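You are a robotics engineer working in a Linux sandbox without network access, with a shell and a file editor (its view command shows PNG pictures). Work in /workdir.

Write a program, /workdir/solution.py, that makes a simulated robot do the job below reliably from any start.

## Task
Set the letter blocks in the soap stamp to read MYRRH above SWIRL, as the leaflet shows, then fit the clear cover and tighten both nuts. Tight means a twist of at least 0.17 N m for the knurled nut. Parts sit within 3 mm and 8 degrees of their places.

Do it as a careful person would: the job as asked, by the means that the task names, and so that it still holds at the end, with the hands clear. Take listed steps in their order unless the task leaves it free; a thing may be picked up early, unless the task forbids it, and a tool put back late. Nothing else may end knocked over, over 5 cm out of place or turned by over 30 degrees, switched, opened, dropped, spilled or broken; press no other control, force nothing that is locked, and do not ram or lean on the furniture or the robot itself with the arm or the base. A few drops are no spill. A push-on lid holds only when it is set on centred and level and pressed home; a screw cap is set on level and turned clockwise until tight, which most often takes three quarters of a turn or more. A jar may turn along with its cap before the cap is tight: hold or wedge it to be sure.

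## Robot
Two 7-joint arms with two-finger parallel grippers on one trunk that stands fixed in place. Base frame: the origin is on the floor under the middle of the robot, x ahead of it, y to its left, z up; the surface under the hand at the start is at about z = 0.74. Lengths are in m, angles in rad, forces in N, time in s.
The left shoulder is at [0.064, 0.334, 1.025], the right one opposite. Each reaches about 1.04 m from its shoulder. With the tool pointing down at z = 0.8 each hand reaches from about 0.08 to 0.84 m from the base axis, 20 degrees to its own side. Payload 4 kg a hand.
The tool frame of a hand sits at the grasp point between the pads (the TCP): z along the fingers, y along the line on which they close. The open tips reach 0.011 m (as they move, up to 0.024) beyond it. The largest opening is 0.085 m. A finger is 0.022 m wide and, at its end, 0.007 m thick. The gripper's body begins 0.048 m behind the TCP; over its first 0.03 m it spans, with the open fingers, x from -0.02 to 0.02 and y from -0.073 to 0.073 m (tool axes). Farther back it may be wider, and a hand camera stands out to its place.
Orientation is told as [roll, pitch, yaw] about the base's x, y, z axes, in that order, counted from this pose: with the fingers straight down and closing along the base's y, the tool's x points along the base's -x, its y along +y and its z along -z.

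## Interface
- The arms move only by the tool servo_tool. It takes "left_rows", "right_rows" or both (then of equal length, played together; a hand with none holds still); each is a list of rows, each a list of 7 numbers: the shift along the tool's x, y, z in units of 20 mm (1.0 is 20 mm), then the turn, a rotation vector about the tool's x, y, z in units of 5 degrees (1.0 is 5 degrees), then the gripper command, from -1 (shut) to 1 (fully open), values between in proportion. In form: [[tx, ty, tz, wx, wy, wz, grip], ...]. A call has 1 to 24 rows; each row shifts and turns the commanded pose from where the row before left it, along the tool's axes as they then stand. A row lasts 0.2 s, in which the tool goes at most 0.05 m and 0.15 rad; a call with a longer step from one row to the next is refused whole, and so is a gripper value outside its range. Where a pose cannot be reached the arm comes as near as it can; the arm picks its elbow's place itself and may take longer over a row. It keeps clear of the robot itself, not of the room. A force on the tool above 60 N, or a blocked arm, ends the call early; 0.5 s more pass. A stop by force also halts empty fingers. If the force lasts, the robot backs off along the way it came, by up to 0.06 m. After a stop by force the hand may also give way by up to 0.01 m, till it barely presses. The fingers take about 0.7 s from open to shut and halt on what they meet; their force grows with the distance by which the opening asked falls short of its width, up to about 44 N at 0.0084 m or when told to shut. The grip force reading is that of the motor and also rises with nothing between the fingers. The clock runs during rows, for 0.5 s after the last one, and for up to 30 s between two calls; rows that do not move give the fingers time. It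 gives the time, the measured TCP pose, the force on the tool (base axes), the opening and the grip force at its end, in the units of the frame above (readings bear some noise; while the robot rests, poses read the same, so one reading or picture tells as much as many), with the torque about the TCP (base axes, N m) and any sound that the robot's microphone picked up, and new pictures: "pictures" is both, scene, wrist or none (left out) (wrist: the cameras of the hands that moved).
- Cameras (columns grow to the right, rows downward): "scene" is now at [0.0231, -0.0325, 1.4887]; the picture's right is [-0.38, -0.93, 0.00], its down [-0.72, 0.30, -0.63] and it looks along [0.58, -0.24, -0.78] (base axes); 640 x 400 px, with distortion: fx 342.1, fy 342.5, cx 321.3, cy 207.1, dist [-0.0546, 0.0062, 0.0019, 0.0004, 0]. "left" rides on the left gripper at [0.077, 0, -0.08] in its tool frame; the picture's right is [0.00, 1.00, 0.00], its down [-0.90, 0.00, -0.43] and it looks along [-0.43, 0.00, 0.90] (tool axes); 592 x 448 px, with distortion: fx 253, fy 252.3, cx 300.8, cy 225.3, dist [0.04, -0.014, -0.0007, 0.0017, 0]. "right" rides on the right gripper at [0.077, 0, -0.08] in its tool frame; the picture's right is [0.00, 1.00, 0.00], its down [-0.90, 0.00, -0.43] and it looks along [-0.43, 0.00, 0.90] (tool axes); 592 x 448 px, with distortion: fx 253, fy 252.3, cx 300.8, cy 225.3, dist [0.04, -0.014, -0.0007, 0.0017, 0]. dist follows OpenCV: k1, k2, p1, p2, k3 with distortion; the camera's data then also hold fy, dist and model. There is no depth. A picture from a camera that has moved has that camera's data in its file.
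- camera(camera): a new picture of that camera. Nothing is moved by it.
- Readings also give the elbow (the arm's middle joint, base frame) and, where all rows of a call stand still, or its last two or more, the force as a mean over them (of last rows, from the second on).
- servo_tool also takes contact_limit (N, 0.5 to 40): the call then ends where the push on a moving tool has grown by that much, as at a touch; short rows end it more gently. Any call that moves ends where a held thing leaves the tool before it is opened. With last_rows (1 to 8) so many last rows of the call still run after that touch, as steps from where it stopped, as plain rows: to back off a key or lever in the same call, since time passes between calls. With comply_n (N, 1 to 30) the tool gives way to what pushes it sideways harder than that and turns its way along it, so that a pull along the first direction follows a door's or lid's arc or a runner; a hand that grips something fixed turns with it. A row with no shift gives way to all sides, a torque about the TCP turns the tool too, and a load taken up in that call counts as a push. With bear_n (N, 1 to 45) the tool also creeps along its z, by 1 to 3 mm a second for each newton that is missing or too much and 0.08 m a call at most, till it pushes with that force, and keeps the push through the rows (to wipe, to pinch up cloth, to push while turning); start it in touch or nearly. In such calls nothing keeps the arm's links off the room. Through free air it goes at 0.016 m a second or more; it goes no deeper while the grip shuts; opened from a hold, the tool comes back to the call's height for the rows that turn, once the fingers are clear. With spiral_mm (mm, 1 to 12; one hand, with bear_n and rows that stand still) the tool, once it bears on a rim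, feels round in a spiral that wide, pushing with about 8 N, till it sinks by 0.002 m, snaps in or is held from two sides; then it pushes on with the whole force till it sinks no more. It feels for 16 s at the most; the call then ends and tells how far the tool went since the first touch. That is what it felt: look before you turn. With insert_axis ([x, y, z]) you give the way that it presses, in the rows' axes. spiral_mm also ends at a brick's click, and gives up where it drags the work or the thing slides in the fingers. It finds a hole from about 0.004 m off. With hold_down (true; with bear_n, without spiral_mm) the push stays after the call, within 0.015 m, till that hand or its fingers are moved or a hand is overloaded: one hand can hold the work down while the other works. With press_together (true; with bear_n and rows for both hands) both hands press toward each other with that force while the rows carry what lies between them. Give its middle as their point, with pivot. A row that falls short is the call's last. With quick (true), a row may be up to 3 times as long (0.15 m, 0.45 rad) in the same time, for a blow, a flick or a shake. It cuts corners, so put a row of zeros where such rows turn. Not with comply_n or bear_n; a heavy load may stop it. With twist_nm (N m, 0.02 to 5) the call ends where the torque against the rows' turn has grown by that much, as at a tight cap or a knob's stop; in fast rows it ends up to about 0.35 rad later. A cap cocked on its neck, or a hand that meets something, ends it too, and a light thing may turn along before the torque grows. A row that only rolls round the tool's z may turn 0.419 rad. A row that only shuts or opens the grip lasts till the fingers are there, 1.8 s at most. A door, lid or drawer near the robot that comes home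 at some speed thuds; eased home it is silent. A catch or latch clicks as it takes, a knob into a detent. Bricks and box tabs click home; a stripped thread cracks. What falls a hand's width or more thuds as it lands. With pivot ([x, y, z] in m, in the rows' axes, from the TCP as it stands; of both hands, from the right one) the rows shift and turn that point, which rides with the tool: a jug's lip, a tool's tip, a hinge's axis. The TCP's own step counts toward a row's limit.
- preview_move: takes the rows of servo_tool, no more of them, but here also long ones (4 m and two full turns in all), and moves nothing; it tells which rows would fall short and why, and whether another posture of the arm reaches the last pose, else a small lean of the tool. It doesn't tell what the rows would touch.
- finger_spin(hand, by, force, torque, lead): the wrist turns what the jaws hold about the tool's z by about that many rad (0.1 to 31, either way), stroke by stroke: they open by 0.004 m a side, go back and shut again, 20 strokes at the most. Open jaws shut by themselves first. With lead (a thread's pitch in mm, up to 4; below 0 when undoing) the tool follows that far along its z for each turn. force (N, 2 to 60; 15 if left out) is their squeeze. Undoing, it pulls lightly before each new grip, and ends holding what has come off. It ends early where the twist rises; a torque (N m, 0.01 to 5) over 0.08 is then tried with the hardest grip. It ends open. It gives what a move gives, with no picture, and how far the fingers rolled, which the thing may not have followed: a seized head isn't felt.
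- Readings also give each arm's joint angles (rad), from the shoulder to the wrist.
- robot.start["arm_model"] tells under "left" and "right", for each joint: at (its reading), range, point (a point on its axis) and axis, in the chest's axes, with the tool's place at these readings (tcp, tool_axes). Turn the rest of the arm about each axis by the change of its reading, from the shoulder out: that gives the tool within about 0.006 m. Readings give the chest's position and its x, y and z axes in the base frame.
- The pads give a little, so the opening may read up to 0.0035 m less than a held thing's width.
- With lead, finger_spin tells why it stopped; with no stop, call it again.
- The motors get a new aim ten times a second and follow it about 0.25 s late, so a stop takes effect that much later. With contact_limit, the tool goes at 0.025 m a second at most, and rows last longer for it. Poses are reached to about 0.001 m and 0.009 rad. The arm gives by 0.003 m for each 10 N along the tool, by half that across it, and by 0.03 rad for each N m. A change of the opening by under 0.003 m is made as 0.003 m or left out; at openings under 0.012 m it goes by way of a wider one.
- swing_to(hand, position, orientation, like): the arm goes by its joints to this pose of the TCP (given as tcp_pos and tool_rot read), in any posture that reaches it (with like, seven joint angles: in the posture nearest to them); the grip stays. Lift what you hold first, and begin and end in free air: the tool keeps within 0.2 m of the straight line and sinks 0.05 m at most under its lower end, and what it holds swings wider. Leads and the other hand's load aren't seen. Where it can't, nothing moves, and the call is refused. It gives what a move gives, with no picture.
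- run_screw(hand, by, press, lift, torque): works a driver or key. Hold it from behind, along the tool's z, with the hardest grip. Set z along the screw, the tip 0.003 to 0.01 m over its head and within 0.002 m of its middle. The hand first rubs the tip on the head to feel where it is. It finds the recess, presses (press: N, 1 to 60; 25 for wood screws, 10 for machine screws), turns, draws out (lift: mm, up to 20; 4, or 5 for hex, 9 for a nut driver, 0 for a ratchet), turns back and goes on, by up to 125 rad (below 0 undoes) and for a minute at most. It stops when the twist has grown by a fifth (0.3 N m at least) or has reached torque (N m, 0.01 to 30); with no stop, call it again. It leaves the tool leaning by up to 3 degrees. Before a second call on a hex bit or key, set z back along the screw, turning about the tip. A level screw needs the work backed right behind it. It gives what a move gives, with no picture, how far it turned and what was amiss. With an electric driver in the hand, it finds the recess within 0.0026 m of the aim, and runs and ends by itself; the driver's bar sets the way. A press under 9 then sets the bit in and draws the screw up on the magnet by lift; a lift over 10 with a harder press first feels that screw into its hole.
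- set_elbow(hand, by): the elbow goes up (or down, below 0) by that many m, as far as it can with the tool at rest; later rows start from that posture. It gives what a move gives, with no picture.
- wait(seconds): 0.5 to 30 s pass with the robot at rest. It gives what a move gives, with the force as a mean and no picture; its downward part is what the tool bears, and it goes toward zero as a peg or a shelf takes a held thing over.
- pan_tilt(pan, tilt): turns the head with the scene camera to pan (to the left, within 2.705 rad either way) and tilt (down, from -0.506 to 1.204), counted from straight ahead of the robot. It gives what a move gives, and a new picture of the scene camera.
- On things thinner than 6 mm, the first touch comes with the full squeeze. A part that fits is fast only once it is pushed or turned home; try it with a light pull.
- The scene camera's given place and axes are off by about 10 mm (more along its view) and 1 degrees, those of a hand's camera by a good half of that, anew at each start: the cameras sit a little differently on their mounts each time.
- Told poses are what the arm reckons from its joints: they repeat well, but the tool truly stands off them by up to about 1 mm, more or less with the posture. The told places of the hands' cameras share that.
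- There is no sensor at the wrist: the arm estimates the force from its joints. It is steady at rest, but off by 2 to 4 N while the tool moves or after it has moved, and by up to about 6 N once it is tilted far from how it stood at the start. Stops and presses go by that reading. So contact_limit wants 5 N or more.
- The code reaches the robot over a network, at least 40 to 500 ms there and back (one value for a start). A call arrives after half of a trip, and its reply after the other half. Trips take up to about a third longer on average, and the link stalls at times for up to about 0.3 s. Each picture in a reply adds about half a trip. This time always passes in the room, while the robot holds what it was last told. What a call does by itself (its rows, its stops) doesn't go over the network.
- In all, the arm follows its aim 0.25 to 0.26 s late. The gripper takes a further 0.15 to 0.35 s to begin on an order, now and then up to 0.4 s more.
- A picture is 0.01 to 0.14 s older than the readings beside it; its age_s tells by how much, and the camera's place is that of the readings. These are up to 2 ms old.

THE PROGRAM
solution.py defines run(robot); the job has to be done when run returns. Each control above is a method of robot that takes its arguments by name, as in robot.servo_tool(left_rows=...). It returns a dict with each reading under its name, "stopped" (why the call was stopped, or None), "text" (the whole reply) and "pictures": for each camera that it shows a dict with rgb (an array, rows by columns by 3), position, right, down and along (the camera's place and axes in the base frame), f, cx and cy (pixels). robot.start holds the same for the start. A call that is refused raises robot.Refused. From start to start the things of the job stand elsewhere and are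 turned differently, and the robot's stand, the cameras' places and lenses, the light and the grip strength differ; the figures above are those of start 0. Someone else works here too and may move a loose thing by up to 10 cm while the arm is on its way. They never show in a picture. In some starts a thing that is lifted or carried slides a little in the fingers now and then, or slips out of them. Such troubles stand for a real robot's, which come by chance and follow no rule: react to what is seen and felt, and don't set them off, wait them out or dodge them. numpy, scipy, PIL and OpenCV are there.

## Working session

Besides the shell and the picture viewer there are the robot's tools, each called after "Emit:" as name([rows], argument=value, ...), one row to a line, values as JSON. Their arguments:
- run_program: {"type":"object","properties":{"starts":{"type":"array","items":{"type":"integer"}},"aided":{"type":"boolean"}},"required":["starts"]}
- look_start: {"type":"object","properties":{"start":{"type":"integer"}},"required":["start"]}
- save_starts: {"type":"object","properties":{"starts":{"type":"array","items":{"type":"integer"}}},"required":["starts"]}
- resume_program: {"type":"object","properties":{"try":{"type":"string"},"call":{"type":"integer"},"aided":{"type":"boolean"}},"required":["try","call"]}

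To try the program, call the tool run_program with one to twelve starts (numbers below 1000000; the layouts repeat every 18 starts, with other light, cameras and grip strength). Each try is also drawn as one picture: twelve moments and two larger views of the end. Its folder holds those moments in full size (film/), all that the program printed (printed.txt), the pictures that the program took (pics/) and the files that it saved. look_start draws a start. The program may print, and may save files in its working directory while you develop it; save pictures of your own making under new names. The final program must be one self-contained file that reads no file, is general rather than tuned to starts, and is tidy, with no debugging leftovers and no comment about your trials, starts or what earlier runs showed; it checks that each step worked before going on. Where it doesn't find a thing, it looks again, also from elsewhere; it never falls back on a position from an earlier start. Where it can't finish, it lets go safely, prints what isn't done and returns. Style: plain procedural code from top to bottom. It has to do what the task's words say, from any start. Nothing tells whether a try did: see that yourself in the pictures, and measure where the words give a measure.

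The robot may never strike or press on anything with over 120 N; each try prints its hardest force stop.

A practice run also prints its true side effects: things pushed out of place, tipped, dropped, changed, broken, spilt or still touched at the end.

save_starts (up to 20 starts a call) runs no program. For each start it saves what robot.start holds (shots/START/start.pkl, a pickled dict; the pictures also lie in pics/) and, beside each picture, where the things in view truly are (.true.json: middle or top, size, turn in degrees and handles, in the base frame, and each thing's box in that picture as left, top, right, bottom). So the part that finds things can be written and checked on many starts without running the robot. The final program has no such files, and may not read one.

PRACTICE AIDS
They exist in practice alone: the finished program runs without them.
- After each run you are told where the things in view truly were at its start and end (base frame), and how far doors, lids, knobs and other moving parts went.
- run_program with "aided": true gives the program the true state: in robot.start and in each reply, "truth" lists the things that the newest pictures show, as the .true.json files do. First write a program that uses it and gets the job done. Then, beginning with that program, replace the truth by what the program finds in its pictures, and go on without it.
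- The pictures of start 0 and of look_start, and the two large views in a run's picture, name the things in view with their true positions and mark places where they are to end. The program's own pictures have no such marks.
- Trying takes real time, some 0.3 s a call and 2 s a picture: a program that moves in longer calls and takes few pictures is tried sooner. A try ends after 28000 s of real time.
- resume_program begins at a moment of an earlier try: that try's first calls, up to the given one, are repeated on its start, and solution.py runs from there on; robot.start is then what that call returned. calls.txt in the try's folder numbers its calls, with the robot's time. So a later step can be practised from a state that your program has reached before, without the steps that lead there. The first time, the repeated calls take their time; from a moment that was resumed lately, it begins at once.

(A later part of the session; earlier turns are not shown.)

```bash
cd /workdir; cat src/p6.py; cat dev/trace.py dev/drop.py
```

```text
# ---------------------------------------------------------------- moving about

def hand_solids(width):
    """Boxes, in the tool frame, that enclose the gripper and its camera."""
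    tip, inner = tip_reach(width), width / 2
    pad = box((-0.011, 0.011), (inner, inner + 0.008), (tip - 0.038, tip))
    return [pad, pad * [1, -1, 1],
            box((-0.016, 0.016), (-inner - 0.028, inner + 0.028), (-0.05, tip - 0.034)),
            box((-0.022, 0.022), (-0.075, 0.075), (-0.085, -0.04)),
            box((-0.056, 0.1), (-0.046, 0.046), (-0.12, -0.083))]


def box_distance(points, corners):
    outside = np.maximum(corners.min(0) - points, points - corners.max(0)).clip(0)
    return np.linalg.norm(outside, axis=1).min(initial=1.0)


def hand_clearance(place, width, points):
    """How far the gripper at this place stays from these points and from the leaflets."""
    solids, local = hand_solids(width), to_local(place, points)
    return min([box_distance(local, solid) for solid in solids]
               + [leaflet_clearance(to_base(place, np.vstack(solids))).min()])


def moving_solids(hand):
    """The gripper and its load, in the tool frame."""
    return hand_solids(opening(hand)) + (state.load.solids if state.load and hand == "right" else [])


def outline(place, hand="right"):
    return to_base(place, np.vstack(moving_solids(hand)))


def hovering(place, hand="right"):
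    """The place above this one at which the hand and its load are over all that stands on the table."""
    return raised(place, max(0.0, SAFE_HEIGHT - outline(place, hand)[:, 2].min()))


def rise(hand="right"):
    if hovering(state.aim[hand], hand)[0][2] > state.aim[hand][0][2] + 2 * MM:
        glide(hovering(state.aim[hand], hand), hand=hand)


def path_is_clear(hand, first, last):
    for angles in np.linspace(first, last, 14)[1:-1]:
        corners = outline(forward_kinematics(hand, angles)[0], hand)
        if corners[:, 2].min() < SAFE_HEIGHT - 4 * MM or leaflet_clearance(corners).min() < 0.012:
            return False
    return True


def travel(place, hand="right", then=()):
    """Takes the tool over the table to a place, in a posture that also suits the places that follow."""
    angles = find_posture(hand, [place, *then])
    if angles is None or leaflet_clearance(outline(place, hand)).min() < 5 * MM:
        return False
    rise(hand)
    if not path_is_clear(hand, joints(hand), angles):
        detour = find_posture(hand, [(np.array([0.5, shoulder(hand)[1], 0.96]), tool_frame(math.pi))])
        detour[6] = (joints(hand)[6] + angles[6]) / 2
        swing(hand, forward_kinematics(hand, detour)[0], detour)
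    return swing(hand, place, angles)


def park(hand):
    travel((np.array([0.38, 0.3 if hand == "left" else -0.42, 1.03]), tool_frame(math.pi)), hand)


# ---------------------------------------------------------------- carrying

def cheapest_way(costs, start, goal):
    """The cells, as row and column, from start to goal along which the costs add up to the least."""
    diagonal = np.array([[0.4, 0, 0.4], [0, 0, 0], [0.4, 0, 0.4]])
    to_go = np.full(costs.shape, np.inf)
    to_go[goal] = 0
    for _ in range(sum(costs.shape)):
        to_go = np.minimum(to_go, grey_erosion(to_go, structure=-diagonal, mode="nearest") + costs)
    to_go, way = np.pad(to_go, 1, constant_values=np.inf), [start]
    while way[-1] != goal:
        row, column = way[-1]
        down, across = divmod((to_go[row:row + 3, column:column + 3] + diagonal).argmin(), 3)
        way.append((row + down - 1, column + across - 1))
    return way


def way_over_table(heights, start, goal):
    """Points from start to goal that keep, where they can, to bare table within easy reach."""
    spots = MAP[::4, ::4]
    radius = round(np.abs(corners_of(state.load.thing)[:, 1]).max() / MAP_CELL) + 4
    beneath = cv2.dilate(heights, cv2.getStructuringElement(cv2.MORPH_ELLIPSE, (2 * radius + 1,) * 2))[::4, ::4]
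    x, y = spots[..., 0], spots[..., 1]
    outlying = (x > 0.66) | (y > -0.02) | (np.linalg.norm((spots - shoulder("right"))[..., :2], axis=2) > 0.62)
    costs = (1 + 3 * outlying + 9 * ((x < 0.34) | (y < -0.72))
             + 3 * (beneath > 0) + 4 * (beneath > TABLE + BLOCK_HEIGHT + 2 * MM))
    first, last = (tuple(np.clip(map_cells(point)[::-1] // 4, 0, np.array(costs.shape) - 1)) for point in (start, goal))
    way = [spots[cell][:2] for cell in cheapest_way(costs, first, last)]
    return np.vstack([start[:2], gaussian_filter1d(way, 1.5, axis=0, mode="nearest")[2:-2], goal[:2]])


def least_height(tool, heights):
    """The height at which the tool, otherwise placed so, has the hand and its load just on these heights."""
    lifts = []
    for solid in moving_solids("right"):
        corners, footprint = to_base(tool, solid), np.zeros(heights.shape, np.uint8)
        cv2.fillConvexPoly(footprint, cv2.convexHull(map_cells(corners)), 1)
        lifts.append(heights[footprint > 0].max(initial=TABLE) - corners[:, 2].min())
    return tool[0][2] + max(lifts)


def low_way(goal, angles):
    """Tool places that take the load to just over its goal, no higher than they must be, ending in this posture."""
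    start, offset = state.aim["right"], state.load.hold[0]
    heights = height_map(state.load.thing, SPARE_TOP)
    way = way_over_table(heights, to_base(start, offset), to_base(goal, offset))

    # The tool turns the way round that its joints allow, on the part of the way that is far from the leaflets.
    between = [forward_kinematics("right", q)[0][1] for q in np.linspace(joints("right"), angles, 12)]
    bearings = np.unwrap([yaw_and_lean(rotation) for rotation in (start[1], *between, goal[1])], axis=0)
    shares = np.r_[0, np.cumsum((np.maximum(way[1:, 0], way[:-1, 0]) < 0.65) + 1e-3)]
    stages = np.c_[way, bearings[0] + np.outer(shares / shares[-1], bearings[-1] - bearings[0])]
    along = np.r_[0, np.cumsum(np.linalg.norm(np.diff(stages, axis=0) * [1, 1, 0.12, 0.12], axis=1) + 1e-9)]
    even = np.linspace(0, along[-1], math.ceil(along[-1] / 0.014) + 1)
    tools = []
    for x, y, yaw, lean in zip(*(np.interp(even, along, column) for column in stages.T)):
        tools.append((np.array([x, y, TABLE]) - tool_frame(yaw, lean) @ offset, tool_frame(yaw, lean)))

    # Low things may have been overlooked while blocks are still about, and to the left of the work area.
    bare = np.where((MAP[..., 1] > -0.02) | (state.load.thing.kind == "block"), TABLE + 0.021, TABLE + 0.007)
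    heights = np.maximum(cv2.dilate(heights, np.ones((7, 7), np.uint8)) + 0.012, bare)
    needed = np.array([least_height(tool, heights) for tool in tools])
    needed[-1] = max(needed[-1], goal[0][2] + 5 * MM)
    ramps = needed - 1.5 * (np.abs(even[:, None] - even) - 0.014).clip(0)
    return [(np.r_[tool[0][:2], z], tool[1]) for tool, z in zip(tools, ramps.max(1))]


def carry(goal):
    """Takes the load to just over this place of the tool, low down so that it cannot fall far. True if it got there."""
    angles = find_posture("right", [raised(goal, 0.065), goal])
    if angles is None:
        return False
    way = low_way(goal, angles)
    if (all(leaflet_clearance(outline(place)).min() > 3 * MM and wrist_stays_bent(place) for place in way)
            and all(find_posture("right", way[i:i + 4:3]) is not None for i in range(0, len(way), 3))):
        glide(*way, way[-1], way[-1], step=0.026)
        distance, angle = apart(tool_place(), way[-1])
        log("carried", len(way), ((tool_place()[0] - way[-1][0]) / MM).round(1), round(angle, 3), "z", round(max(p[0][2] for p in way), 3), way[-1][0][2].round(3), (joints("right") - angles).round(1))
        if distance < 2 * MM and angle < 0.03:
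            return True
    log("high carry")
    return travel(hovering(goal), then=[goal])


# ---------------------------------------------------------------- taking things and putting them down

def grip_spot(thing, turn):
    """Where a thing is pinched, in axes turned so; its width there; and the level that the tips stay over."""
    if thing.rest != "upright":
        corners = corners_of(thing, about_z(-turn))
        low, high = corners.min(0), corners.max(0)
        return (low + high) / 2 * [1, 1, 0], high[1] - low[1], low[2]
    height, length, width, floor = {"block": (-5.5 * MM, HEAD_LENGTH, HEAD_WIDTH, -BLOCK_HEIGHT),
                                    "nut": (-5.5 * MM, 2 * NUT_RADIUS, 2 * NUT_RADIUS, -NUT_HEIGHT),
                                    "cover": (11.5 * MM, HANDLE_LENGTH, HANDLE_WIDTH, 0.0),
                                    "body": (-4 * MM, BODY_LENGTH, BODY_WIDTH, -BODY_HEIGHT)}[thing.kind]
    return height * UP, width if abs(math.sin(turn)) < 0.5 else length, floor


def make_grasp(thing, turn, lean, shift=0.0):
    """The grasp with the tool turned so against the thing, and shifted in the direction of that turn."""
    spot, width, floor = grip_spot(thing, turn)
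    rotation = tool_frame(turn, lean)
    tip = about_z(turn) @ (spot + [shift, 0, 0]) + 5.5 * MM * rotation[:, 2]
    tip[2] = max(tip[2], floor + 2.5 * MM + 11 * MM * abs(math.sin(lean)))
    tool = within(thing.place, drawn_back((tip, rotation), tip_reach(width)))
    return SimpleNamespace(tool=tool, width=width, lean=lean, turn=turn, shift=shift,
                           opening=min(FULL_OPENING, width + (15 if width > 0.05 else 11) * MM))


def upright_grasps(thing):
    """The grasps with which a thing can be fitted. A block is taken off its middle, away from its neighbour."""
    shifts = {"block": [4 * MM], "body": [0.0, 0.012, -0.012, 0.024, -0.024]}.get(thing.kind, [0.0])
    return [make_grasp(thing, turn, 0.0, shift * math.cos(turn))
            for shift in shifts for turn in turns_round(12 if thing.kind == "nut" else 2)]


def watch_place(grasp):
    """The tool drawn back along the fingers, from where the camera has the thing in sight."""
    lowest = to_base(grasp.tool, np.vstack(hand_solids(grasp.opening)))[:, 2].min()
    return drawn_back(grasp.tool, max(0.06, (SAFE_HEIGHT - lowest) / math.cos(grasp.lean)))


def best_grasp(thing, grasps, least_room=0.0):
    """Of the grasps that have room and are in reach, the one with the most room and the least turning.

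    When several tries in a row have missed, the next best ones get their turn.
    """
    points = obstacles(thing.place[0], thing)
    for grasp in grasps:
        grasp.room = hand_clearance(grasp.tool, grasp.opening, points)
    ranked = sorted(grasps, key=lambda grasp: (-round(min(grasp.room, 8 * MM), 3), abs(grasp.shift),
                                               apart(grasp.tool, tool_place())[1]))
    usable = (grasp for grasp in ranked if grasp.room > least_room + 0.5 * MM
              and find_posture("right", [watch_place(grasp), grasp.tool, raised(grasp.tool, 0.07)]) is not None)
    choices = list(itertools.islice(usable, state.misses // 2 + 1))
    return choices[state.misses // 2 % len(choices)] if choices else None


def any_grasp(thing):
    """A grasp with which a thing can be brought to a better spot, or None: the plainest one that has room."""
    counts = {"block": [4], "nut": [2, 12] if thing.rest in ("cone", "rim") else [12]}.get(thing.kind, [2])
    for least_room, count, lean in itertools.product((3 * MM, 0.0), counts, (0.0, 0.2, 0.35, 0.5, 0.65, 0.8)):
        grasps = [make_grasp(thing, turn, lean, shift) for turn in turns_round(count) for shift in (0, 5 * MM, -5 * MM)]
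        grasp = best_grasp(thing, grasps, least_room)
        if grasp:
            return grasp
    return None


def still_lies(view, thing):
    """Whether a fallen part shows where it was."""
    if thing.kind == "nut":
        return match_nut(view, hidden_mask(view, solids_of(stamp())), thing, 0.0, 3 * MM).score > 0.6
    return match_outline(view, thing, 4 * MM, [0]).score > 0.6


def seen_again(thing, view):
    """The thing as this view shows it, turned like before if it has like sides; None if it is not there."""
    if thing.kind == "body":
        return stamp() if refit_body(view) else None
    if thing.rest != "upright" and still_lies(view, thing):
        return thing
    forget(thing)
    for other in note(view):
        alike = (other.kind, other.letter, other.rest) == (thing.kind, thing.letter, thing.rest)
        if alike and flat_distance(other.place[0], thing.place[0]) < 0.02:
            if thing.kind == "cover" and other.place[1][:, 0] @ thing.place[1][:, 0] < 0:
                other.place = other.place[0], about_z(math.pi) @ other.place[1]
            return other
    state.lost_at = thing.place[0]
    return None


def take(thing, grasp):
    """Looks at the thing from close by and grips it. False if it is not where it was."""
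    state.misses += 1
    rise()
    set_opening(grasp.opening)
    if not travel(watch_place(grasp), then=[grasp.tool, raised(grasp.tool, 0.07)]):
        raise Mishap("the hand did not get to the part")
    planned, thing = grasp, seen_again(thing, look())
    if thing is None:
        return False
    grasp = make_grasp(thing, planned.turn, planned.lean, planned.shift)
    distance, angle = apart(grasp.tool, planned.tool)
    if distance > 0.012 or angle > 0.2:
        return False
    glide(drawn_back(grasp.tool, 0.025))
    state.lost_at = thing.place[0]
    forget(thing)
    if not glide(grasp.tool, step=0.005, contact_limit=8):
        if apart(tool_place(), grasp.tool)[0] > 5 * MM:
            raise Mishap("the fingers met something on their way down")
        glide(drawn_back(state.aim["right"], 1.5 * MM))
    at_grip = tool_place()
    set_opening(0.0)
    if abs(opening() - grasp.width) > 3.5 * MM:
        raise Mishap("the fingers did not close on the part as they should")
    hold = within(inverse(grasp.tool), thing.place)
    hold[0][[0, 2]] = to_local(at_grip, thing.place[0])[[0, 2]]
    pick_up(thing, hold)
    return True


def pick_up(thing, hold):
    """Notes that the fingers hold this thing, at this place of the tool frame."""
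    state.load = SimpleNamespace(thing=thing, hold=hold, width=opening(), solids=solids_of(moved(thing, hold)))
    state.lost_at, state.misses = None, 0


def tool_for(place):
    """The tool's place that brings the load to this place."""
    return within(place, inverse(state.load.hold))


def release():
    width, state.load = state.load.width, None
    set_opening(width + 8 * MM)
    rise()


def free_places(wanted, tipping):
    """Level places for the load, tipped so, that have room all round; those near the wanted spot first."""
    corners = corners_of(state.load.thing, tipping)
    spots = np.array(list(itertools.product(np.arange(0.385, 0.59, 0.02), np.arange(-0.56, -0.09, 0.02))))
    for spot in sorted(spots, key=lambda spot: flat_distance(spot, wanted)):
        points = obstacles(spot, state.load.thing)
        places = [level_place(*spot, TABLE - corners[:, 2].min(), yaw) for yaw in turns_round(12)]
        tools = [tool_for((place[0], place[1] @ tipping)) for place in places]
        for place, tool in sorted(zip(places, tools), key=lambda pair: apart(pair[1], tool_place())[1]):
            if (box_distance(to_local(place, points)[:, :2], corners[:, :2]) > 0.03
                    and hand_clearance(tool, state.load.width + 8 * MM, points) > 8 * MM and wrist_stays_bent(tool)):
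                yield place, tool


def put_down(suits=lambda place: True, tipping=np.eye(3), wanted=None):
    """Sets the load, tipped so, on a free spot that suits, near the wanted one or else near by. Then looks at it."""
    thing = state.load.thing
    for place, tool in free_places(wanted or tool_place()[0], tipping):
        if suits(place) and carry(tool):
            lowest = to_base(tool, np.vstack(hand_solids(opening())))[:, 2].min()
            glide(raised(tool, TABLE + MM - lowest), step=0.002, contact_limit=6)
            release()
            state.body = place if thing.kind == "body" else state.body
            state.lost_at = place[0]
            note(look_at(moved(thing, place)))
            return
    raise Mishap("there is no room to put the part down")


def bring_nearer(thing, suits):
    """Carries a thing, in whatever grasp reaches it, to a free spot that suits."""
    grasp = any_grasp(thing)
    if grasp is None:
        forget(thing)
        raise Mishap("a part cannot be reached")
    if take(thing, grasp):
        put_down(lambda place: suits(moved(thing, place)))


# ---------------------------------------------------------------- getting hold of parts, fallen ones too

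def tipping_grasp(thing, least_room):
    """A steeply leaning grasp of a fallen part, whose closing line it can be tipped about; or None."""
    shift = 7 * MM if thing.rest not in ("top", "cone") else 9 * MM if thing.kind == "block" else 0.0
    turns = turns_round(1 if thing.rest != "top" else 4 if thing.kind == "block" else 12)
    return best_grasp(thing, [make_grasp(thing, turn, math.radians(50), shift) for turn in turns], least_room)


def raise_up(thing):
    """One step toward standing a fallen part up: tips it over, or lays it where there is room for that."""
    forget(thing)
    for seen in note(look_at(thing)):
        if seen.kind == thing.kind and seen.rest != "upright" and flat_distance(seen.place[0], thing.place[0]) < 0.025:
            grasp = tipping_grasp(seen, 3 * MM)
            if grasp is None:
                bring_nearer(seen, lambda laid: tipping_grasp(laid, 10 * MM))
            elif take(seen, grasp):
                angle = math.radians(min(90, RESTS[seen.kind][seen.rest][0]))
                put_down(tipping=about_y(-angle) @ about_z(-grasp.turn))
            return


def rescue(kind, turn):
    """Pinches what looks like such a part where one was lost, however it lies, and sets it down. True if it did."""
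    for _ in range(2):
        view = look_over(state.lost_at)
        known = [solid for thing in state.things if thing.kind != "cover" and thing.rest == "upright"
                 for solid in solids_of(thing)] + [nut_solids(nut_place(state.body, end))[0] for end in state.nutted]
        known += body_solids(state.body) if kind == "block" else []
        found = [place for place in patches(view, MATERIAL[kind], SPARE_TOP, 0.8e-4, 1.5e-3, known)
                 if flat_distance(place[0], state.lost_at) < 0.09]
        log("rescue sees", [place[0].round(3) for place in found])
        if not found:
            return False
        point, axes = min(found, key=lambda place: flat_distance(place[0], state.lost_at))
        state.lost_at = point
    set_opening(0.036)
    for yaw in heading(axes[:, 0]) + turn + turns_round(2):
        tool = np.r_[point[:2], TABLE + tip_reach(opening())], tool_frame(yaw)
        if travel(raised(tool, 0.1), then=[tool]):
            glide(tool, step=0.005, contact_limit=6)
            glide(raised(state.aim["right"], 4 * MM))
            set_opening(0.0)
            log("rescue pinch", tool_place()[0].round(4), opening())
            if opening() < 8 * MM:
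                set_opening(0.036)
                return False
            origin = tip_reach(opening()) * UP if kind == "cover" else (tip_reach(opening()) - 0.014) * UP
            pick_up(make_thing(kind, None), (origin, FINGERS_DOWN))
            glide(raised(state.aim["right"], 0.025), step=0.005)
            put_down()
            return True
    return False


def gather(kind):
    """Sees to it that all parts of a kind that are still to be fitted are known, and stand upright on the table."""
    def fallen():
        return [thing for thing in state.things if thing.kind == kind and thing.rest != "upright"]

    for _ in range(15):
        if not parts_missing(kind):
            return
        hint = state.body[0] if state.lost_at is None else state.lost_at
        if fallen():
            raise_up(best_of(fallen()))
        elif not search(lambda: fallen() or not parts_missing(kind), hint) and state.lost_at is not None:
            any(rescue(kind, turn) for turn in np.radians([0, 90, 45, 135]))
    raise GiveUp(f"a {kind} was not found")


def fitting_grasp(thing, goals):
    """A grasp with which the thing can be brought straight to one of the goals, or None."""
    def leads_to(grasp, goal):
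        tool = within(goal, within(inverse(thing.place), grasp.tool))
        return find_posture("right", [raised(tool, 0.065), tool]) is not None

    return best_grasp(thing, [grasp for grasp in upright_grasps(thing) if any(leads_to(grasp, goal) for goal in goals)])


def fetch(kind, letter, goals):
    """Gets such a part into the fingers, held so that it can go to one of the goals."""
    for _ in range(8):
        gather(kind)
        parts = [thing for thing in state.things if (thing.kind, thing.letter, thing.rest) == (kind, letter, "upright")]
        thing = min(parts, key=lambda thing: flat_distance(thing.place[0], state.body[0]))
        grasp = fitting_grasp(thing, goals)
        if grasp is None:
            bring_nearer(thing, lambda laid: fitting_grasp(laid, goals))
        elif take(thing, grasp):
            return
    raise Mishap("the part could not be taken")




# ---- development aids (not part of the final program)
import pickle as _pickle, zlib as _zlib, sys as _sys, time as _time
_trace = open("trace.txt", "w")
_print = print


def log(*a):
    _print("%7.1f" % state.reading["clock"], *a, file=_trace, flush=True)


def print(*a, **k):
    log(*a)
    _print("%.0f" % state.reading["clock"], *a, **k)


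def _wrap(name, fmt):
    fn = globals()[name]

    def inner(*a, **k):
        try:
            log(">" + name, fmt(*a, **k))
        except Exception as e:
            log(">" + name, "?", e)
        return fn(*a, **k)
    globals()[name] = inner


def _th(t):
    return "%s %s %s %s %d s%.2f" % (t.kind, t.letter, t.rest, t.place[0].round(4), np.degrees(heading(t.place[1][:, 0])), t.score)


def _dump():
    d = {k: v for k, v in vars(state).items() if k != "robot"}
    d["reading"] = {k: v for k, v in d["reading"].items() if k not in ("pictures", "truth")}
    open("state_%06.1f.pkl" % state.reading["clock"], "wb").write(_zlib.compress(_pickle.dumps(d)))
    return ""


_wrap("take", lambda t, g: _th(t) + " turn %.2f lean %.2f room %.3f" % (g.turn, g.lean, g.room))
_wrap("put_down", lambda *a, **k: state.load.thing.kind)
_wrap("search", lambda f, h: (_sys._getframe(2).f_code.co_name, h.round(3)))
_wrap("raise_up", _th)
_wrap("rescue", lambda k, t: (k, t, state.lost_at))
_wrap("unscrew", lambda: "")
_wrap("move_stamp", lambda e: (e, _th(stamp())))
_wrap("set_block", lambda s: TEXT[s] + _dump())
_wrap("fit_cover", _dump)
_wrap("tighten_nut", _dump)
_take_reading = take_reading


def take_reading(reply):
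    s = reply.get("stopped")
    if s and not any(w in s for w in ("as at a touch", "grew by", "changed by as much", "twist at the wrist rose", "it sank and bears")):
        log("STOPPED", s[:200], reply.get("right_tcp_pos"))
    e = reply.get("right_elbow")
    if e is not None and -e[1] > 0.40 + 1.5 * max(0, e[0] - 0.3):
        log("ELBOW", e, _sys._getframe(2).f_code.co_name, _sys._getframe(3).f_code.co_name, reply["right_tcp_pos"])
    if reply.get("sound"):
        log("SOUND", reply["sound"])
    return _take_reading(reply)


_know = get_to_know_the_table


def get_to_know_the_table():
    _know()
    log("errors", (state.errors * 1e3).round(1), _th(stamp()), [(f[0].round(3), round(h, 2)) for f, h in state.leaflets])
    log("things", "".join(sorted(t.letter for t in state.things if t.kind == "block")), "".join(sorted(t.letter for t in state.things if t.kind == "spare")),
        [(t.kind, t.rest) for t in state.things if not t.letter])


_look = look
_looks = []


def look():
    view = _look()
    f = _sys._getframe(1)
    _looks.append(dict(who=f.f_code.co_name + "<" + f.f_back.f_code.co_name, clock=state.reading["clock"], tool=tool_place(), width=opening(), errors=state.errors,
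                       told=view["told"], blinds=view["blinds"], things=list(state.things), leaflets=state.leaflets,
                       body=state.body, filled=list(state.filled), covered=state.covered, nutted=list(state.nutted), load=state.load))
    _pickle.dump(_looks, open("looks.pkl", "wb"))
    return view


# ---- forced drops (development only)
_carry = carry
_drops = Counter()
_rng = None


def carry(goal):
    global _rng
    if _rng is None:
        _rng = np.random.default_rng(SEED + int(abs(state.body[0][0]) * 1e5))
    kind = state.load.thing.kind
    key = (kind, next_step()[0])
    fitting = _sys._getframe(1).f_code.co_name == "<genexpr>" or kind == "body"
    if fitting and _drops[key] < DROPS.get(kind, (0,))[0] and _rng.random() < DROPS[kind][1]:
        angles = find_posture("right", [raised(goal, 0.065), goal])
        if angles is not None:
            _drops[key] += 1
            way = low_way(goal, angles)
            lo, hi = DROPS[kind][2]
            k = min(len(way) - 1, int(_rng.uniform(lo, hi) * len(way)))
            up = _rng.uniform(0, 0.012)
            way = [raised(p, up) for p in way]
            glide(*way[:k + 1], step=0.026)
            load, state.load = state.load, None
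            log("FORCED DROP", kind, tool_place()[0].round(3), "rel", (to_local(state.body, to_base(tool_place(), load.hold[0])) / MM).round())
            state.grip["right"] = min(1.0, 2 * (load.width + 0.005) / FULL_OPENING - 1)
            rest = (way[k + 1:k + 4] + [way[min(k + 3, len(way) - 1)]] * 4)[:4]
            glide(*rest, step=0.026)
            glide(raised(state.aim["right"], 0.03))
            state.load = load
            set_opening(0.0)
    return _carry(goal)
```

```bash
cd /workdir; cat dev/tr.sh dev/res.py dev/data.py dev/crop.py dev/sumr.py; ls runs | tail -15; for k in 2 6; do echo == $k; dev/tr.sh 035_start$k 170 | tail -45; done
```

```text
#!/bin/bash
# tr.sh [run]: the main lines of the newest trace
r=${1:-$(ls -d /workdir/runs/* | tail -1 | xargs basename)}
grep -v " refit\| spin \| carried\| nut \[\|find_stamp\|>move_stamp\| above \| check \|>tighten_nut\|>set_block\|>fit_cover" /workdir/runs/$r/trace.txt | cut -c1-${2:-120} | sed 's/Trying again to/RETRY/; s/  */ /g'
"""res.py run clock [extra files]: builds solution.py to go on from a dumped state; prints the call number"""
import sys, glob, base64, subprocess
run, clock = sys.argv[1], float(sys.argv[2])
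f = min(glob.glob(f'/workdir/runs/{run}/state_*.pkl'), key=lambda f: abs(float(f[-10:-4]) - clock)); clock = float(f[-10:-4])
call = [l.split()[0] for l in open(f'/workdir/runs/{run}/calls.txt') if l[0].isdigit() and float(l.split()[1]) <= clock + 0.06][-1]
open('/tmp/resume.py', 'w').write('''

import base64 as _b64
def begin(robot):
    vars(state).update({"misses": 0, "looks_left": 160, **_pickle.loads(_zlib.decompress(_b64.b64decode(%r)))})
    state.robot = robot
def get_to_know_the_table(): pass
_park = park
def park(hand):
    globals()["park"] = _park
''' % base64.b64encode(open(f, 'rb').read()).decode())
subprocess.run(['/workdir/dev/mk.sh', '/tmp/resume.py'] + sys.argv[3:]); print(run, clock, 'call', call)
import sys, json, glob, pickle, time, types
sys.path.insert(0, '/workdir/dev'); from lv import *
import os
src = ''.join(open(f).read() for f in sorted(glob.glob('/workdir/src/p*.py'))) + '\ndef log(*a): print(*a)\n'
S = types.ModuleType('S'); open('/tmp/S_src.py', 'w').write(src); exec(compile(src, '/tmp/S_src.py', 'exec'), S.__dict__)
class Rb: pass
def init(k=0):
    r = Rb(); r.start = pickle.load(open(f'/workdir/shots/{k % 18}/start.pkl', 'rb')); S.begin(r)
def load(run):
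    init(int(run.split('start')[1]))
    L = json.load(open(f'/workdir/runs/{run}/log.json'))
    files = sorted(glob.glob(f'/workdir/runs/{run}/pics/*_right.png'))[1:]
    views = []
    for f, e in zip(files, L['log']):
        tool = (np.array(e['tool'][0]), np.array(e['tool'][1])); v = S.make_view(pic(f), [S.to_base(tool, s) for s in S.finger_solids(e['w'])]); v['tool'] = tool; v['tag'] = e['tag']; v['file'] = f; views.append(v)
    return views, L['things']
RUNS = sorted(os.path.basename(p) for p in glob.glob('/workdir/runs/*') if os.path.exists(p + '/log.json'))
def calibrated(run):
    views, T = load(run)
    me, z, leaf = pickle.load(open(f'/workdir/runs/{run}/cal.pkl', 'rb'))
    me = np.r_[me, 0]
    S.state.errors, S.state.calibrated, S.state.leaflets = me, True, leaf
    return [S.aim_view(v, me) for v in views], T
def looks(run):
    """views of a traced run, with what the program knew then"""
    init(int(run.split('start')[1]))
    L = pickle.load(open(f'/workdir/runs/{run}/looks.pkl', 'rb'))
    files = sorted(glob.glob(f'/workdir/runs/{run}/pics/*_right.png'))
    files = files[len(files) - len(L):]
    for e, f in zip(L, files): e['file'] = f
    return L
def view_of(e):
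    st = S.state
    st.calibrated = True
    st.body, st.filled, st.covered, st.nutted = e['body'], e['filled'], e['covered'], e['nutted']
    p = pic(e['file'])
    if 'errors' in e:
        st.errors, st.things, st.leaflets, st.load = e['errors'], list(e['things']), e['leaflets'], e['load']
        p['position'] = e['told'][0]; blinds = e['blinds']
    else:
        st.errors = np.r_[e['mount'], 0]; blinds = [S.to_base(e['tool'], s) for s in S.finger_solids(e['width'])]
    v = S.make_view(p, blinds); v['tool'] = e['tool']
    return v
"""crop.py run t0 t1 x y z [half]: crops round a point from the looks between two times"""
from data import *
run, t0, t1, x, y, z = sys.argv[1], *map(float, sys.argv[2:7]); h = int(sys.argv[7]) if len(sys.argv) > 7 else 45
ims = []
for e in looks(run):
    if t0 <= e['clock'] <= t1:
        v = view_of(e); c = S.project(v, np.array([x, y, z]))
        if not S.in_picture(v, c): continue
        im = np.pad((v['rgb'] * 190).clip(0, 255).astype(np.uint8), ((h, h), (h, h), (0, 0)))[int(c[1]):int(c[1]) + 2 * h, int(c[0]):int(c[0]) + 2 * h]
        im = cv2.resize(im, (220, 220), interpolation=cv2.INTER_CUBIC); cv2.putText(im, '%.0f %s' % (e['clock'], e['who'][:18]), (2, 12), 0, 0.42, (255, 255, 0)); ims.append(im)
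ims = ims[:18]; n = min(6, len(ims)); ims += [0 * ims[0]] * (-len(ims) % n)
Image.fromarray(np.vstack([np.hstack(ims[i:i + n]) for i in range(0, len(ims), n)])).save('/tmp/v.png')
"""sumr.py NNN: the unusual lines of the traces of a run"""
import sys, glob, re
for d in sorted(glob.glob(f'/workdir/runs/{sys.argv[1]}_start*'), key=lambda d: int(d.split('start')[-1])):
    L = open(d + '/trace.txt').read().splitlines()
    print('==', d.split('/')[-1], 'spirals', sum(' spiral ' in l for l in L), 'high', sum('high carry' in l for l in L), 'put_downs', sum('>put_down' in l for l in L))
    for l in L:
        if any(w in l for w in ('Trying', 'STOPPED', 'SOUND', 'Not done', '>rescue', '>raise_up', '>unscrew', 'refused', '>search', 'While')):
            print('  ', l[:190])
        if ' things ' in l and not l.split('things ')[1].startswith('HILMRRRSWY') or ' things ' in l and l.count('upright') != 3 or ' things ' in l and l.count('(') != 3:
            print('  ', l[:190])
032_start17
032_start8
032_start9
033_start17
034_start17
035_start0
035_start1
035_start2
035_start3
035_start4
035_start5
035_start6
035_start7
035_start8
035_start9
== 2
 542.0 >rescue ('block', np.float64(2.356194490192345), array([ 0.4323 , -0.4494 , 0.86735633]))
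 543.0 rescue sees []
 543.0 >search ('gather', array([ 0.432, -0.449, 0.867]))
 627.2 >rescue ('block', np.float64(0.0), array([ 0.4323 , -0.4494 , 0.86735633]))
 632.7 rescue sees [array([ 0.424, -0.382, 0.774])]
 634.1 rescue sees [array([ 0.421, -0.381, 0.774])]
 645.7 rescue pinch [ 0.4211 -0.3805 0.8003] 0.0
 647.1 >rescue ('block', np.float64(1.5707963267948966), array([ 0.42087635, -0.38063526, 0.774 ]))
 652.5 rescue sees [array([ 0.421, -0.38 , 0.774])]
 653.5 rescue sees [array([ 0.421, -0.381, 0.774])]
 670.0 rescue pinch [ 0.4215 -0.3808 0.8003] 0.0
 671.6 >rescue ('block', np.float64(0.7853981633974483), array([ 0.4210273 , -0.38051707, 0.774 ]))
 682.5 rescue sees [array([ 0.421, -0.38 , 0.774])]
 683.5 rescue sees [array([ 0.421, -0.38 , 0.774])]
 697.3 rescue pinch [ 0.4207 -0.3804 0.7851] 0.018
 699.1 >put_down block
 713.2 >search ('gather', array([ 0.425, -0.32 , 0.767]))
 814.6 >rescue ('block', np.float64(0.0), array([ 0.425, -0.32 , 0.767]))
 819.9 rescue sees []
 819.9 >rescue ('block', np.float64(1.5707963267948966), array([ 0.425, -0.32 , 0.767]))
 820.9 rescue sees []
 820.9 >rescue ('block', np.float64(0.7853981633974483), array([ 0.425, -0.32 , 0.767]))
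 821.9 rescue sees []
 821.9 >rescue ('block', np.float64(2.356194490192345), array([ 0.425, -0.32 , 0.767]))
 823.0 rescue sees []
 823.0 >search ('gather', array([ 0.425, -0.32 , 0.767]))
 924.7 >rescue ('block', np.float64(0.0), array([ 0.425, -0.32 , 0.767]))
 929.9 rescue sees []
 929.9 >rescue ('block', np.float64(1.5707963267948966), array([ 0.425, -0.32 , 0.767]))
 930.9 rescue sees []
 930.9 >rescue ('block', np.float64(0.7853981633974483), array([ 0.425, -0.32 , 0.767]))
 931.9 rescue sees []
 931.9 >rescue ('block', np.float64(2.356194490192345), array([ 0.425, -0.32 , 0.767]))
 932.9 rescue sees []
 932.9 >search ('gather', array([ 0.425, -0.32 , 0.767]))
 1036.0 >rescue ('block', np.float64(0.0), array([ 0.425, -0.32 , 0.767]))
 1041.2 rescue sees []
 1041.2 >rescue ('block', np.float64(1.5707963267948966), array([ 0.425, -0.32 , 0.767]))
 1042.3 rescue sees []
 1042.3 >rescue ('block', np.float64(0.7853981633974483), array([ 0.425, -0.32 , 0.767]))
 1043.3 rescue sees []
 1043.3 >rescue ('block', np.float64(2.356194490192345), array([ 0.425, -0.32 , 0.767]))
 1044.3 rescue sees []
 1044.3 >search ('gather', array([ 0.425, -0.32 , 0.767]))
 1137.0 Not done, as a part was not found, however often it was looked for. Still to do: set H in socket 5, and the steps after it.
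== 6
 283.8 >put_down block
 295.2 >raise_up block face [ 0.4652 -0.3601 0.749 ] 119 s0.97
 297.6 >take block face [ 0.4651 -0.3601 0.749 ] 119 s0.97 turn 0.00 lean 0.87 room 0.017
 314.8 >put_down block
 314.8 high carry
 343.3 >take block R upright [ 0.4647 -0.3409 0.7685] 179 s0.94 turn 0.00 lean 0.00 room 0.027
 363.9 down [ 0.3 -0.4 0.6] [-0.4, 0.5, 2.9]
 367.9 >take block H upright [ 0.7173 -0.0879 0.7685] -1 s0.96 turn 0.00 lean 0.00 room 0.043
 393.1 down [0.3 0.4 1.3] [-0.4, 1.8, 2.7]
 397.4 >take block S upright [ 0.4871 -0.4699 0.7685] -120 s0.95 turn 0.00 lean 0.00 room 0.030
 418.3 down [0.2 0.1 0.7] [-0.5, 0.6, 3.6]
 422.5 >take block W upright [ 0.6125 -0.3037 0.7685] -111 s0.96 turn 0.00 lean 0.00 room 0.016
 444.8 down [-0.3 -0.2 2.3] [-0.4, 0.2, 3.0]
 448.8 >take block I upright [0.4267 0.0455 0.7685] -4 s0.90 turn 0.00 lean 0.00 room 0.077
 472.9 down [-0.1 0.1 1.3] [-1.8, -0.1, 3.6]
 476.9 >take block R upright [ 0.6625 -0.5152 0.7685] -144 s0.93 turn 0.00 lean 0.00 room 0.008
 503.7 down [ 0.1 -0.2 1.4] [-0.4, 1.4, 2.9]
 507.8 >take block L upright [ 0.4755 -0.0879 0.7685] -38 s0.93 turn 0.00 lean 0.00 room 0.039
 518.1 STOPPED stopped in row 13 (right hand): the held thing left the tool; the commanded pose is now the measured one [0.4711, -0.2286, 0.8018]
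 521.3 RETRY set L in socket 10: the part slipped out of the fingers.
 532.7 >take block L upright [ 0.4723 -0.1883 0.7685] -63 s0.94 turn 3.14 lean 0.00 room 0.003
 547.5 STOPPED stopped in row 7 (right hand): the held thing left the tool; the commanded pose is now the measured one [0.472, -0.2587, 0.8019]
 549.5 RETRY set L in socket 10: the part slipped out of the fingers.
 560.9 >take block L upright [ 0.4731 -0.2206 0.7685] -71 s0.93 turn 3.14 lean 0.00 room 0.003
 578.2 FORCED DROP block [ 0.492 -0.285 0.827] rel [ 30. -44. 56.]
 582.5 RETRY set L in socket 10: the part slipped out of the fingers.
 593.2 >search ('gather', array([ 0.517, -0.289, 0.862]))
 689.1 >raise_up block top [0.7869 0.1756 0.748 ] 168 s0.77
 692.8 >take block face [0.7825 0.1669 0.749 ] -84 s0.73 turn 4.71 lean 0.65 room 0.093
 698.8 >search ('gather', array([0.783, 0.167, 0.749]))
 743.0 >raise_up block top [0.7874 0.1762 0.748 ] -12 s0.74
 746.5 >take block face [0.7826 0.1669 0.749 ] -84 s0.74 turn 4.71 lean 0.65 room 0.076
 752.5 >search ('gather', array([0.783, 0.167, 0.749]))
 795.3 >raise_up block top [0.7868 0.176 0.748 ] -8 s0.77
 799.5 >take block face [0.7829 0.1663 0.749 ] -82 s0.74 turn 4.71 lean 0.65 room 0.090
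 805.8 >search ('gather', array([0.783, 0.166, 0.749]))
 810.2 >raise_up block top [0.7842 0.302 0.748 ] 177 s0.72
 812.9 >search ('gather', array([0.783, 0.166, 0.749]))
 815.7 >raise_up block top [0.7846 0.309 0.748 ] 177 s0.74
 819.0 >search ('gather', array([0.783, 0.166, 0.749]))
 821.7 >raise_up block face [0.7821 0.1674 0.749 ] -88 s0.70
 823.3 >raise_up block top [0.7846 0.3107 0.748 ] -2 s0.76
 826.0 >search ('gather', array([0.783, 0.166, 0.749]))
 828.6 >raise_up block face [0.7824 0.1674 0.749 ] -87 s0.71
 830.5 Not done, as a block was not found. Still to do: set L in socket 10, and the steps after it.
```

```bash
cd /workdir; dev/tr.sh 035_start2 170 | sed -n 1,75p | grep -v "rescue sees \[\]"; ls runs/035_start2; cat runs/035_start2/printed.txt | tail -40
```

```text
 74.7 calibrate 5 0.13
 74.7 errors [2.6 1.3 7.5 3.9 7.1 0.2 1.7] body upright [ 0.4082 -0.4163 0.758 ] -78 s1.00 [(array([ 0.769, -0.358, 0.74 ]), np.float64(0.22)), (array([0.774, 0.119,
 74.7 things HILMRRRSWY AENOTU [('cover', 'upright'), ('nut', 'upright'), ('nut', 'upright')]
 74.7 >take block M upright [ 0.5072 -0.2724 0.7685] 74 s0.95 turn 0.00 lean 0.00 room 0.015
 94.3 ELBOW [0.2739, -0.416, 1.3771] glide carry [0.441, -0.3455, 0.8108]
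 99.8 ELBOW [0.235, -0.4891, 1.373] glide carry [0.4199, -0.3845, 0.8325]
 102.8 ELBOW [0.254, -0.49, 1.3629] glide lower_home [0.4199, -0.3839, 0.8084]
 104.6 ELBOW [0.2691, -0.494, 1.351] glide lower_home [0.4203, -0.385, 0.7892]
 107.7 down [-0.2 0.1 1. ] [-1.4, 1.1, 1.4]
 107.7 ELBOW [0.2691, -0.494, 1.351] set_opening release [0.4202, -0.385, 0.7892]
 108.9 ELBOW [0.232, -0.4911, 1.3741] glide rise [0.4202, -0.3852, 0.8361]
 110.3 ELBOW [0.2198, -0.489, 1.3802] glide set_block [0.4202, -0.3847, 0.852]
 111.3 >take block Y upright [ 0.5415 -0.456 0.7685] 168 s0.94 turn 3.14 lean 0.00 room 0.011
 111.3 ELBOW [0.221, -0.489, 1.3801] set_opening take [0.4203, -0.3847, 0.8518]
 126.5 >take block Y upright [ 0.5658 -0.3793 0.7685] 170 s0.96 turn 3.14 lean 0.00 room 0.006
 137.9 FORCED DROP block [ 0.54 -0.407 0.81 ] rel [ 15. 135. 39.]
 141.8 RETRY set Y in socket 2: the part slipped out of the fingers.
 153.2 >take block Y upright [ 0.5249 -0.4096 0.7685] -143 s0.97 turn 0.00 lean 0.00 room 0.015
 172.9 down [0.3 0.2 0.2] [-0.5, 1.0, 1.1]
 176.5 >take block R upright [ 0.4372 -0.2558 0.7685] 39 s0.92 turn 3.14 lean 0.00 room 0.054
 191.4 FORCED DROP block [ 0.466 -0.389 0.803] rel [-19. 61. 32.]
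 195.2 RETRY set R in socket 3: the part slipped out of the fingers.
 201.4 >raise_up block face [ 0.493 -0.4187 0.749 ] -44 s0.97
 203.8 >take block face [ 0.4935 -0.4193 0.749 ] -44 s0.97 turn 3.14 lean 0.00 room 0.017
 213.6 >put_down block
 231.0 >raise_up block side [ 0.4451 -0.2799 0.7475] 90 s0.97
 233.0 >take block face [ 0.4453 -0.28 0.749 ] 90 s0.97 turn 0.00 lean 0.87 room 0.028
 249.7 >put_down block
 267.4 >take block R upright [ 0.4414 -0.2591 0.7685] -179 s0.96 turn 0.00 lean 0.00 room 0.039
 277.0 ELBOW [0.242, -0.4281, 1.391] glide carry [0.4268, -0.4177, 0.8274]
 282.4 ELBOW [0.257, -0.4311, 1.3831] glide lower_home [0.4257, -0.4174, 0.8089]
 284.1 ELBOW [0.273, -0.433, 1.3731] glide lower_home [0.4263, -0.4176, 0.7892]
 287.3 down [ 0. -0.1 0.5] [-0.3, 0.8, 0.0]
 287.3 ELBOW [0.273, -0.433, 1.3731] set_opening release [0.4263, -0.4176, 0.7892]
 288.7 ELBOW [0.2349, -0.4269, 1.3952] glide rise [0.4258, -0.4174, 0.8357]
 290.1 ELBOW [0.223, -0.424, 1.401] glide set_block [0.4261, -0.4172, 0.8515]
 291.1 >take block R upright [ 0.5137 -0.5933 0.7685] 26 s0.90 turn 3.14 lean 0.00 room 0.006
 291.1 ELBOW [0.223, -0.424, 1.401] set_opening take [0.4261, -0.4172, 0.8516]
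 313.9 down [-0.1 0. 0.6] [-0.8, 0.0, 1.9]
 317.6 >take block H upright [ 0.7071 -0.1733 0.7685] -86 s0.94 turn 3.14 lean 0.00 room 0.031
 338.2 FORCED DROP block [ 0.432 -0.45 0.837] rel [33. 18. 66.]
 342.4 RETRY set H in socket 5: the part slipped out of the fingers.
 350.5 >search ('gather', array([ 0.432, -0.449, 0.867]))
 438.3 >rescue ('block', np.float64(0.0), array([ 0.4323 , -0.4494 , 0.86735633]))
 443.8 >rescue ('block', np.float64(1.5707963267948966), array([ 0.4323 , -0.4494 , 0.86735633]))
 444.8 >rescue ('block', np.float64(0.7853981633974483), array([ 0.4323 , -0.4494 , 0.86735633]))
 445.8 >rescue ('block', np.float64(2.356194490192345), array([ 0.4323 , -0.4494 , 0.86735633]))
 446.8 >search ('gather', array([ 0.432, -0.449, 0.867]))
 534.3 >rescue ('block', np.float64(0.0), array([ 0.4323 , -0.4494 , 0.86735633]))
 539.9 >rescue ('block', np.float64(1.5707963267948966), array([ 0.4323 , -0.4494 , 0.86735633]))
 540.9 >rescue ('block', np.float64(0.7853981633974483), array([ 0.4323 , -0.4494 , 0.86735633]))
 542.0 >rescue ('block', np.float64(2.356194490192345), array([ 0.4323 , -0.4494 , 0.86735633]))
 543.0 >search ('gather', array([ 0.432, -0.449, 0.867]))
 627.2 >rescue ('block', np.float64(0.0), array([ 0.4323 , -0.4494 , 0.86735633]))
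 632.7 rescue sees [array([ 0.424, -0.382, 0.774])]
 634.1 rescue sees [array([ 0.421, -0.381, 0.774])]
 645.7 rescue pinch [ 0.4211 -0.3805 0.8003] 0.0
 647.1 >rescue ('block', np.float64(1.5707963267948966), array([ 0.42087635, -0.38063526, 0.774 ]))
 652.5 rescue sees [array([ 0.421, -0.38 , 0.774])]
 653.5 rescue sees [array([ 0.421, -0.381, 0.774])]
 670.0 rescue pinch [ 0.4215 -0.3808 0.8003] 0.0
 671.6 >rescue ('block', np.float64(0.7853981633974483), array([ 0.4210273 , -0.38051707, 0.774 ]))
 682.5 rescue sees [array([ 0.421, -0.38 , 0.774])]
 683.5 rescue sees [array([ 0.421, -0.38 , 0.774])]
 697.3 rescue pinch [ 0.4207 -0.3804 0.7851] 0.018
 699.1 >put_down block
 713.2 >search ('gather', array([ 0.425, -0.32 , 0.767]))
calls.txt
film
film.png
looks.pkl
pics
printed.txt
solution.py
state_0074.7.pkl
state_0111.3.pkl
state_0153.2.pkl
state_0176.5.pkl
state_0201.4.pkl
state_0291.1.pkl
state_0317.6.pkl
state_0350.5.pkl
trace.txt
142 Trying again to set Y in socket 2: the part slipped out of the fingers.
195 Trying again to set R in socket 3: the part slipped out of the fingers.
342 Trying again to set H in socket 5: the part slipped out of the fingers.
1137 Not done, as a part was not found, however often it was looked for. Still to do: set H in socket 5, and the steps after it.
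```

```bash
cd /workdir; dev/tr.sh 035_start3 190 | grep -v "rescue sees \[\]\|ELBOW" | tail -32 | head -20; echo; dev/tr.sh 035_start0 170 | grep -v "rescue sees \[\]\|ELBOW" | sed -n '/cover/,$p' | tail -n +2 | grep -v "take block\|down \[" | head -60
```

```text
 397.2 >raise_up block face [ 0.3847 -0.3467 0.749 ] 142 s0.95
 403.2 >take block face [ 0.3846 -0.3464 0.749 ] 141 s0.96 turn 1.57 lean 0.00 room 0.022
 413.3 >put_down block
 424.9 >raise_up block face [ 0.3851 -0.3395 0.749 ] 120 s0.95
 426.8 >take block face [ 0.3852 -0.3394 0.749 ] 120 s0.95 turn 0.00 lean 0.87 room 0.034
 434.6 swing refused: it found no way there; nothing moved
 434.6 RETRY set S in socket 6: the hand did not get to the part.
 447.7 >raise_up block face [ 0.3851 -0.3392 0.749 ] 120 s0.92
 454.1 >take block face [ 0.385 -0.3392 0.749 ] 119 s0.96 turn 0.00 lean 0.87 room 0.033
 462.1 swing refused: it found no way there; nothing moved
 462.1 RETRY set S in socket 6: the hand did not get to the part.
 475.1 >raise_up block face [ 0.3849 -0.3393 0.749 ] 122 s0.91
 481.6 >take block face [ 0.3848 -0.3394 0.749 ] 120 s0.96 turn 0.00 lean 0.87 room 0.034
 489.5 swing refused: it found no way there; nothing moved
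 489.5 RETRY set S in socket 6: the hand did not get to the part.
 502.7 >raise_up block face [ 0.3854 -0.3389 0.749 ] 118 s0.91
 509.3 >take block face [ 0.3851 -0.3393 0.749 ] 119 s0.96 turn 0.00 lean 0.87 room 0.035
 517.3 swing refused: it found no way there; nothing moved
 517.3 RETRY set S in socket 6: the hand did not get to the part.
 530.3 >raise_up block face [ 0.3845 -0.3397 0.749 ] 122 s0.92

 156.0 FORCED DROP block [ 0.492 -0.32 0.821] rel [-28. 54. 50.]
 161.1 RETRY set Y in socket 2: the part slipped out of the fingers.
 186.7 >put_down block
 483.6 STOPPED stopped in row 23 (right hand): the held thing left the tool; the commanded pose is now the measured one [0.4581, -0.529, 0.8024]
 488.9 RETRY set R in socket 9: the part slipped out of the fingers.
 549.1 FORCED DROP block [ 0.618 -0.211 0.811] rel [-106. -96. 41.]
 554.2 RETRY set L in socket 10: the part slipped out of the fingers.
 594.8 >take cover upright [ 0.6184 -0.3032 0.746 ] -90 s0.88 turn 0.00 lean 0.00 room 0.021
 610.1 STOPPED stopped in row 8 (right hand): the held thing left the tool; the commanded pose is now the measured one [0.5742, -0.3403, 0.8533]
 612.6 RETRY fit the cover: the part slipped out of the fingers.
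 627.8 >take cover upright [ 0.595 -0.3317 0.746 ] 96 s0.98 turn 3.14 lean 0.00 room 0.030
 642.1 RETRY fit the cover: the fingers met something on their way down.
 658.4 >take cover upright [ 0.5974 -0.3318 0.746 ] 97 s0.98 turn 3.14 lean 0.00 room 0.031
 673.0 RETRY fit the cover: the fingers met something on their way down.
 689.0 >take cover upright [ 0.6005 -0.3245 0.746 ] 94 s0.99 turn 0.00 lean 0.00 room 0.029
 703.1 RETRY fit the cover: the fingers met something on their way down.
 718.7 >take cover upright [ 0.6017 -0.3246 0.746 ] -86 s0.99 turn 3.14 lean 0.00 room 0.029
 751.8 cover 0.85 [-0.7 0.4 0. ] 0.01
 751.8 >take body upright [ 0.4834 -0.2616 0.758 ] 160 s1.00 turn 0.00 lean 0.00 room 0.032
 763.6 >put_down body
 777.1 >take nut upright [ 0.4763 -0.3544 0.756 ] 0 s1.08 turn 3.67 lean 0.00 room 0.029
 803.3 RETRY tighten nut 1: the part slipped out of the fingers.
 825.9 >search ('gather', array([ 0.392, -0.294, 0.87 ]))
 954.5 >rescue ('nut', np.float64(0.0), array([ 0.3916 , -0.2944 , 0.86973871]))
 960.6 >rescue ('nut', np.float64(1.5707963267948966), array([ 0.3916 , -0.2944 , 0.86973871]))
 962.5 >rescue ('nut', np.float64(0.7853981633974483), array([ 0.3916 , -0.2944 , 0.86973871]))
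 964.4 >rescue ('nut', np.float64(2.356194490192345), array([ 0.3916 , -0.2944 , 0.86973871]))
 966.4 >search ('gather', array([ 0.392, -0.294, 0.87 ]))
 1089.0 >rescue ('nut', np.float64(0.0), array([ 0.3916 , -0.2944 , 0.86973871]))
 1095.1 >rescue ('nut', np.float64(1.5707963267948966), array([ 0.3916 , -0.2944 , 0.86973871]))
 1097.1 >rescue ('nut', np.float64(0.7853981633974483), array([ 0.3916 , -0.2944 , 0.86973871]))
 1099.0 >rescue ('nut', np.float64(2.356194490192345), array([ 0.3916 , -0.2944 , 0.86973871]))
 1100.9 >search ('gather', array([ 0.392, -0.294, 0.87 ]))
 1223.8 >rescue ('nut', np.float64(0.0), array([ 0.3916 , -0.2944 , 0.86973871]))
 1230.0 >rescue ('nut', np.float64(1.5707963267948966), array([ 0.3916 , -0.2944 , 0.86973871]))
 1231.9 >rescue ('nut', np.float64(0.7853981633974483), array([ 0.3916 , -0.2944 , 0.86973871]))
 1233.8 >rescue ('nut', np.float64(2.356194490192345), array([ 0.3916 , -0.2944 , 0.86973871]))
 1235.7 >search ('gather', array([ 0.392, -0.294, 0.87 ]))
 1356.6 >rescue ('nut', np.float64(0.0), array([ 0.3916 , -0.2944 , 0.86973871]))
 1362.7 >rescue ('nut', np.float64(1.5707963267948966), array([ 0.3916 , -0.2944 , 0.86973871]))
 1364.6 >rescue ('nut', np.float64(0.7853981633974483), array([ 0.3916 , -0.2944 , 0.86973871]))
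 1366.5 >rescue ('nut', np.float64(2.356194490192345), array([ 0.3916 , -0.2944 , 0.86973871]))
 1368.4 >search ('gather', array([ 0.392, -0.294, 0.87 ]))
 1490.5 >rescue ('nut', np.float64(0.0), array([ 0.3916 , -0.2944 , 0.86973871]))
 1496.5 >rescue ('nut', np.float64(1.5707963267948966), array([ 0.3916 , -0.2944 , 0.86973871]))
 1498.5 >rescue ('nut', np.float64(0.7853981633974483), array([ 0.3916 , -0.2944 , 0.86973871]))
 1500.4 >rescue ('nut', np.float64(2.356194490192345), array([ 0.3916 , -0.2944 , 0.86973871]))
 1502.3 >search ('gather', array([ 0.392, -0.294, 0.87 ]))
 1623.0 >rescue ('nut', np.float64(0.0), array([ 0.3916 , -0.2944 , 0.86973871]))
 1629.1 >rescue ('nut', np.float64(1.5707963267948966), array([ 0.3916 , -0.2944 , 0.86973871]))
 1631.1 >rescue ('nut', np.float64(0.7853981633974483), array([ 0.3916 , -0.2944 , 0.86973871]))
 1633.0 >rescue ('nut', np.float64(2.356194490192345), array([ 0.3916 , -0.2944 , 0.86973871]))
 1634.9 >search ('gather', array([ 0.392, -0.294, 0.87 ]))
 1742.3 Not done, as a part was not found, however often it was looked for. Still to do: tighten nut 1, and the steps after it.
```

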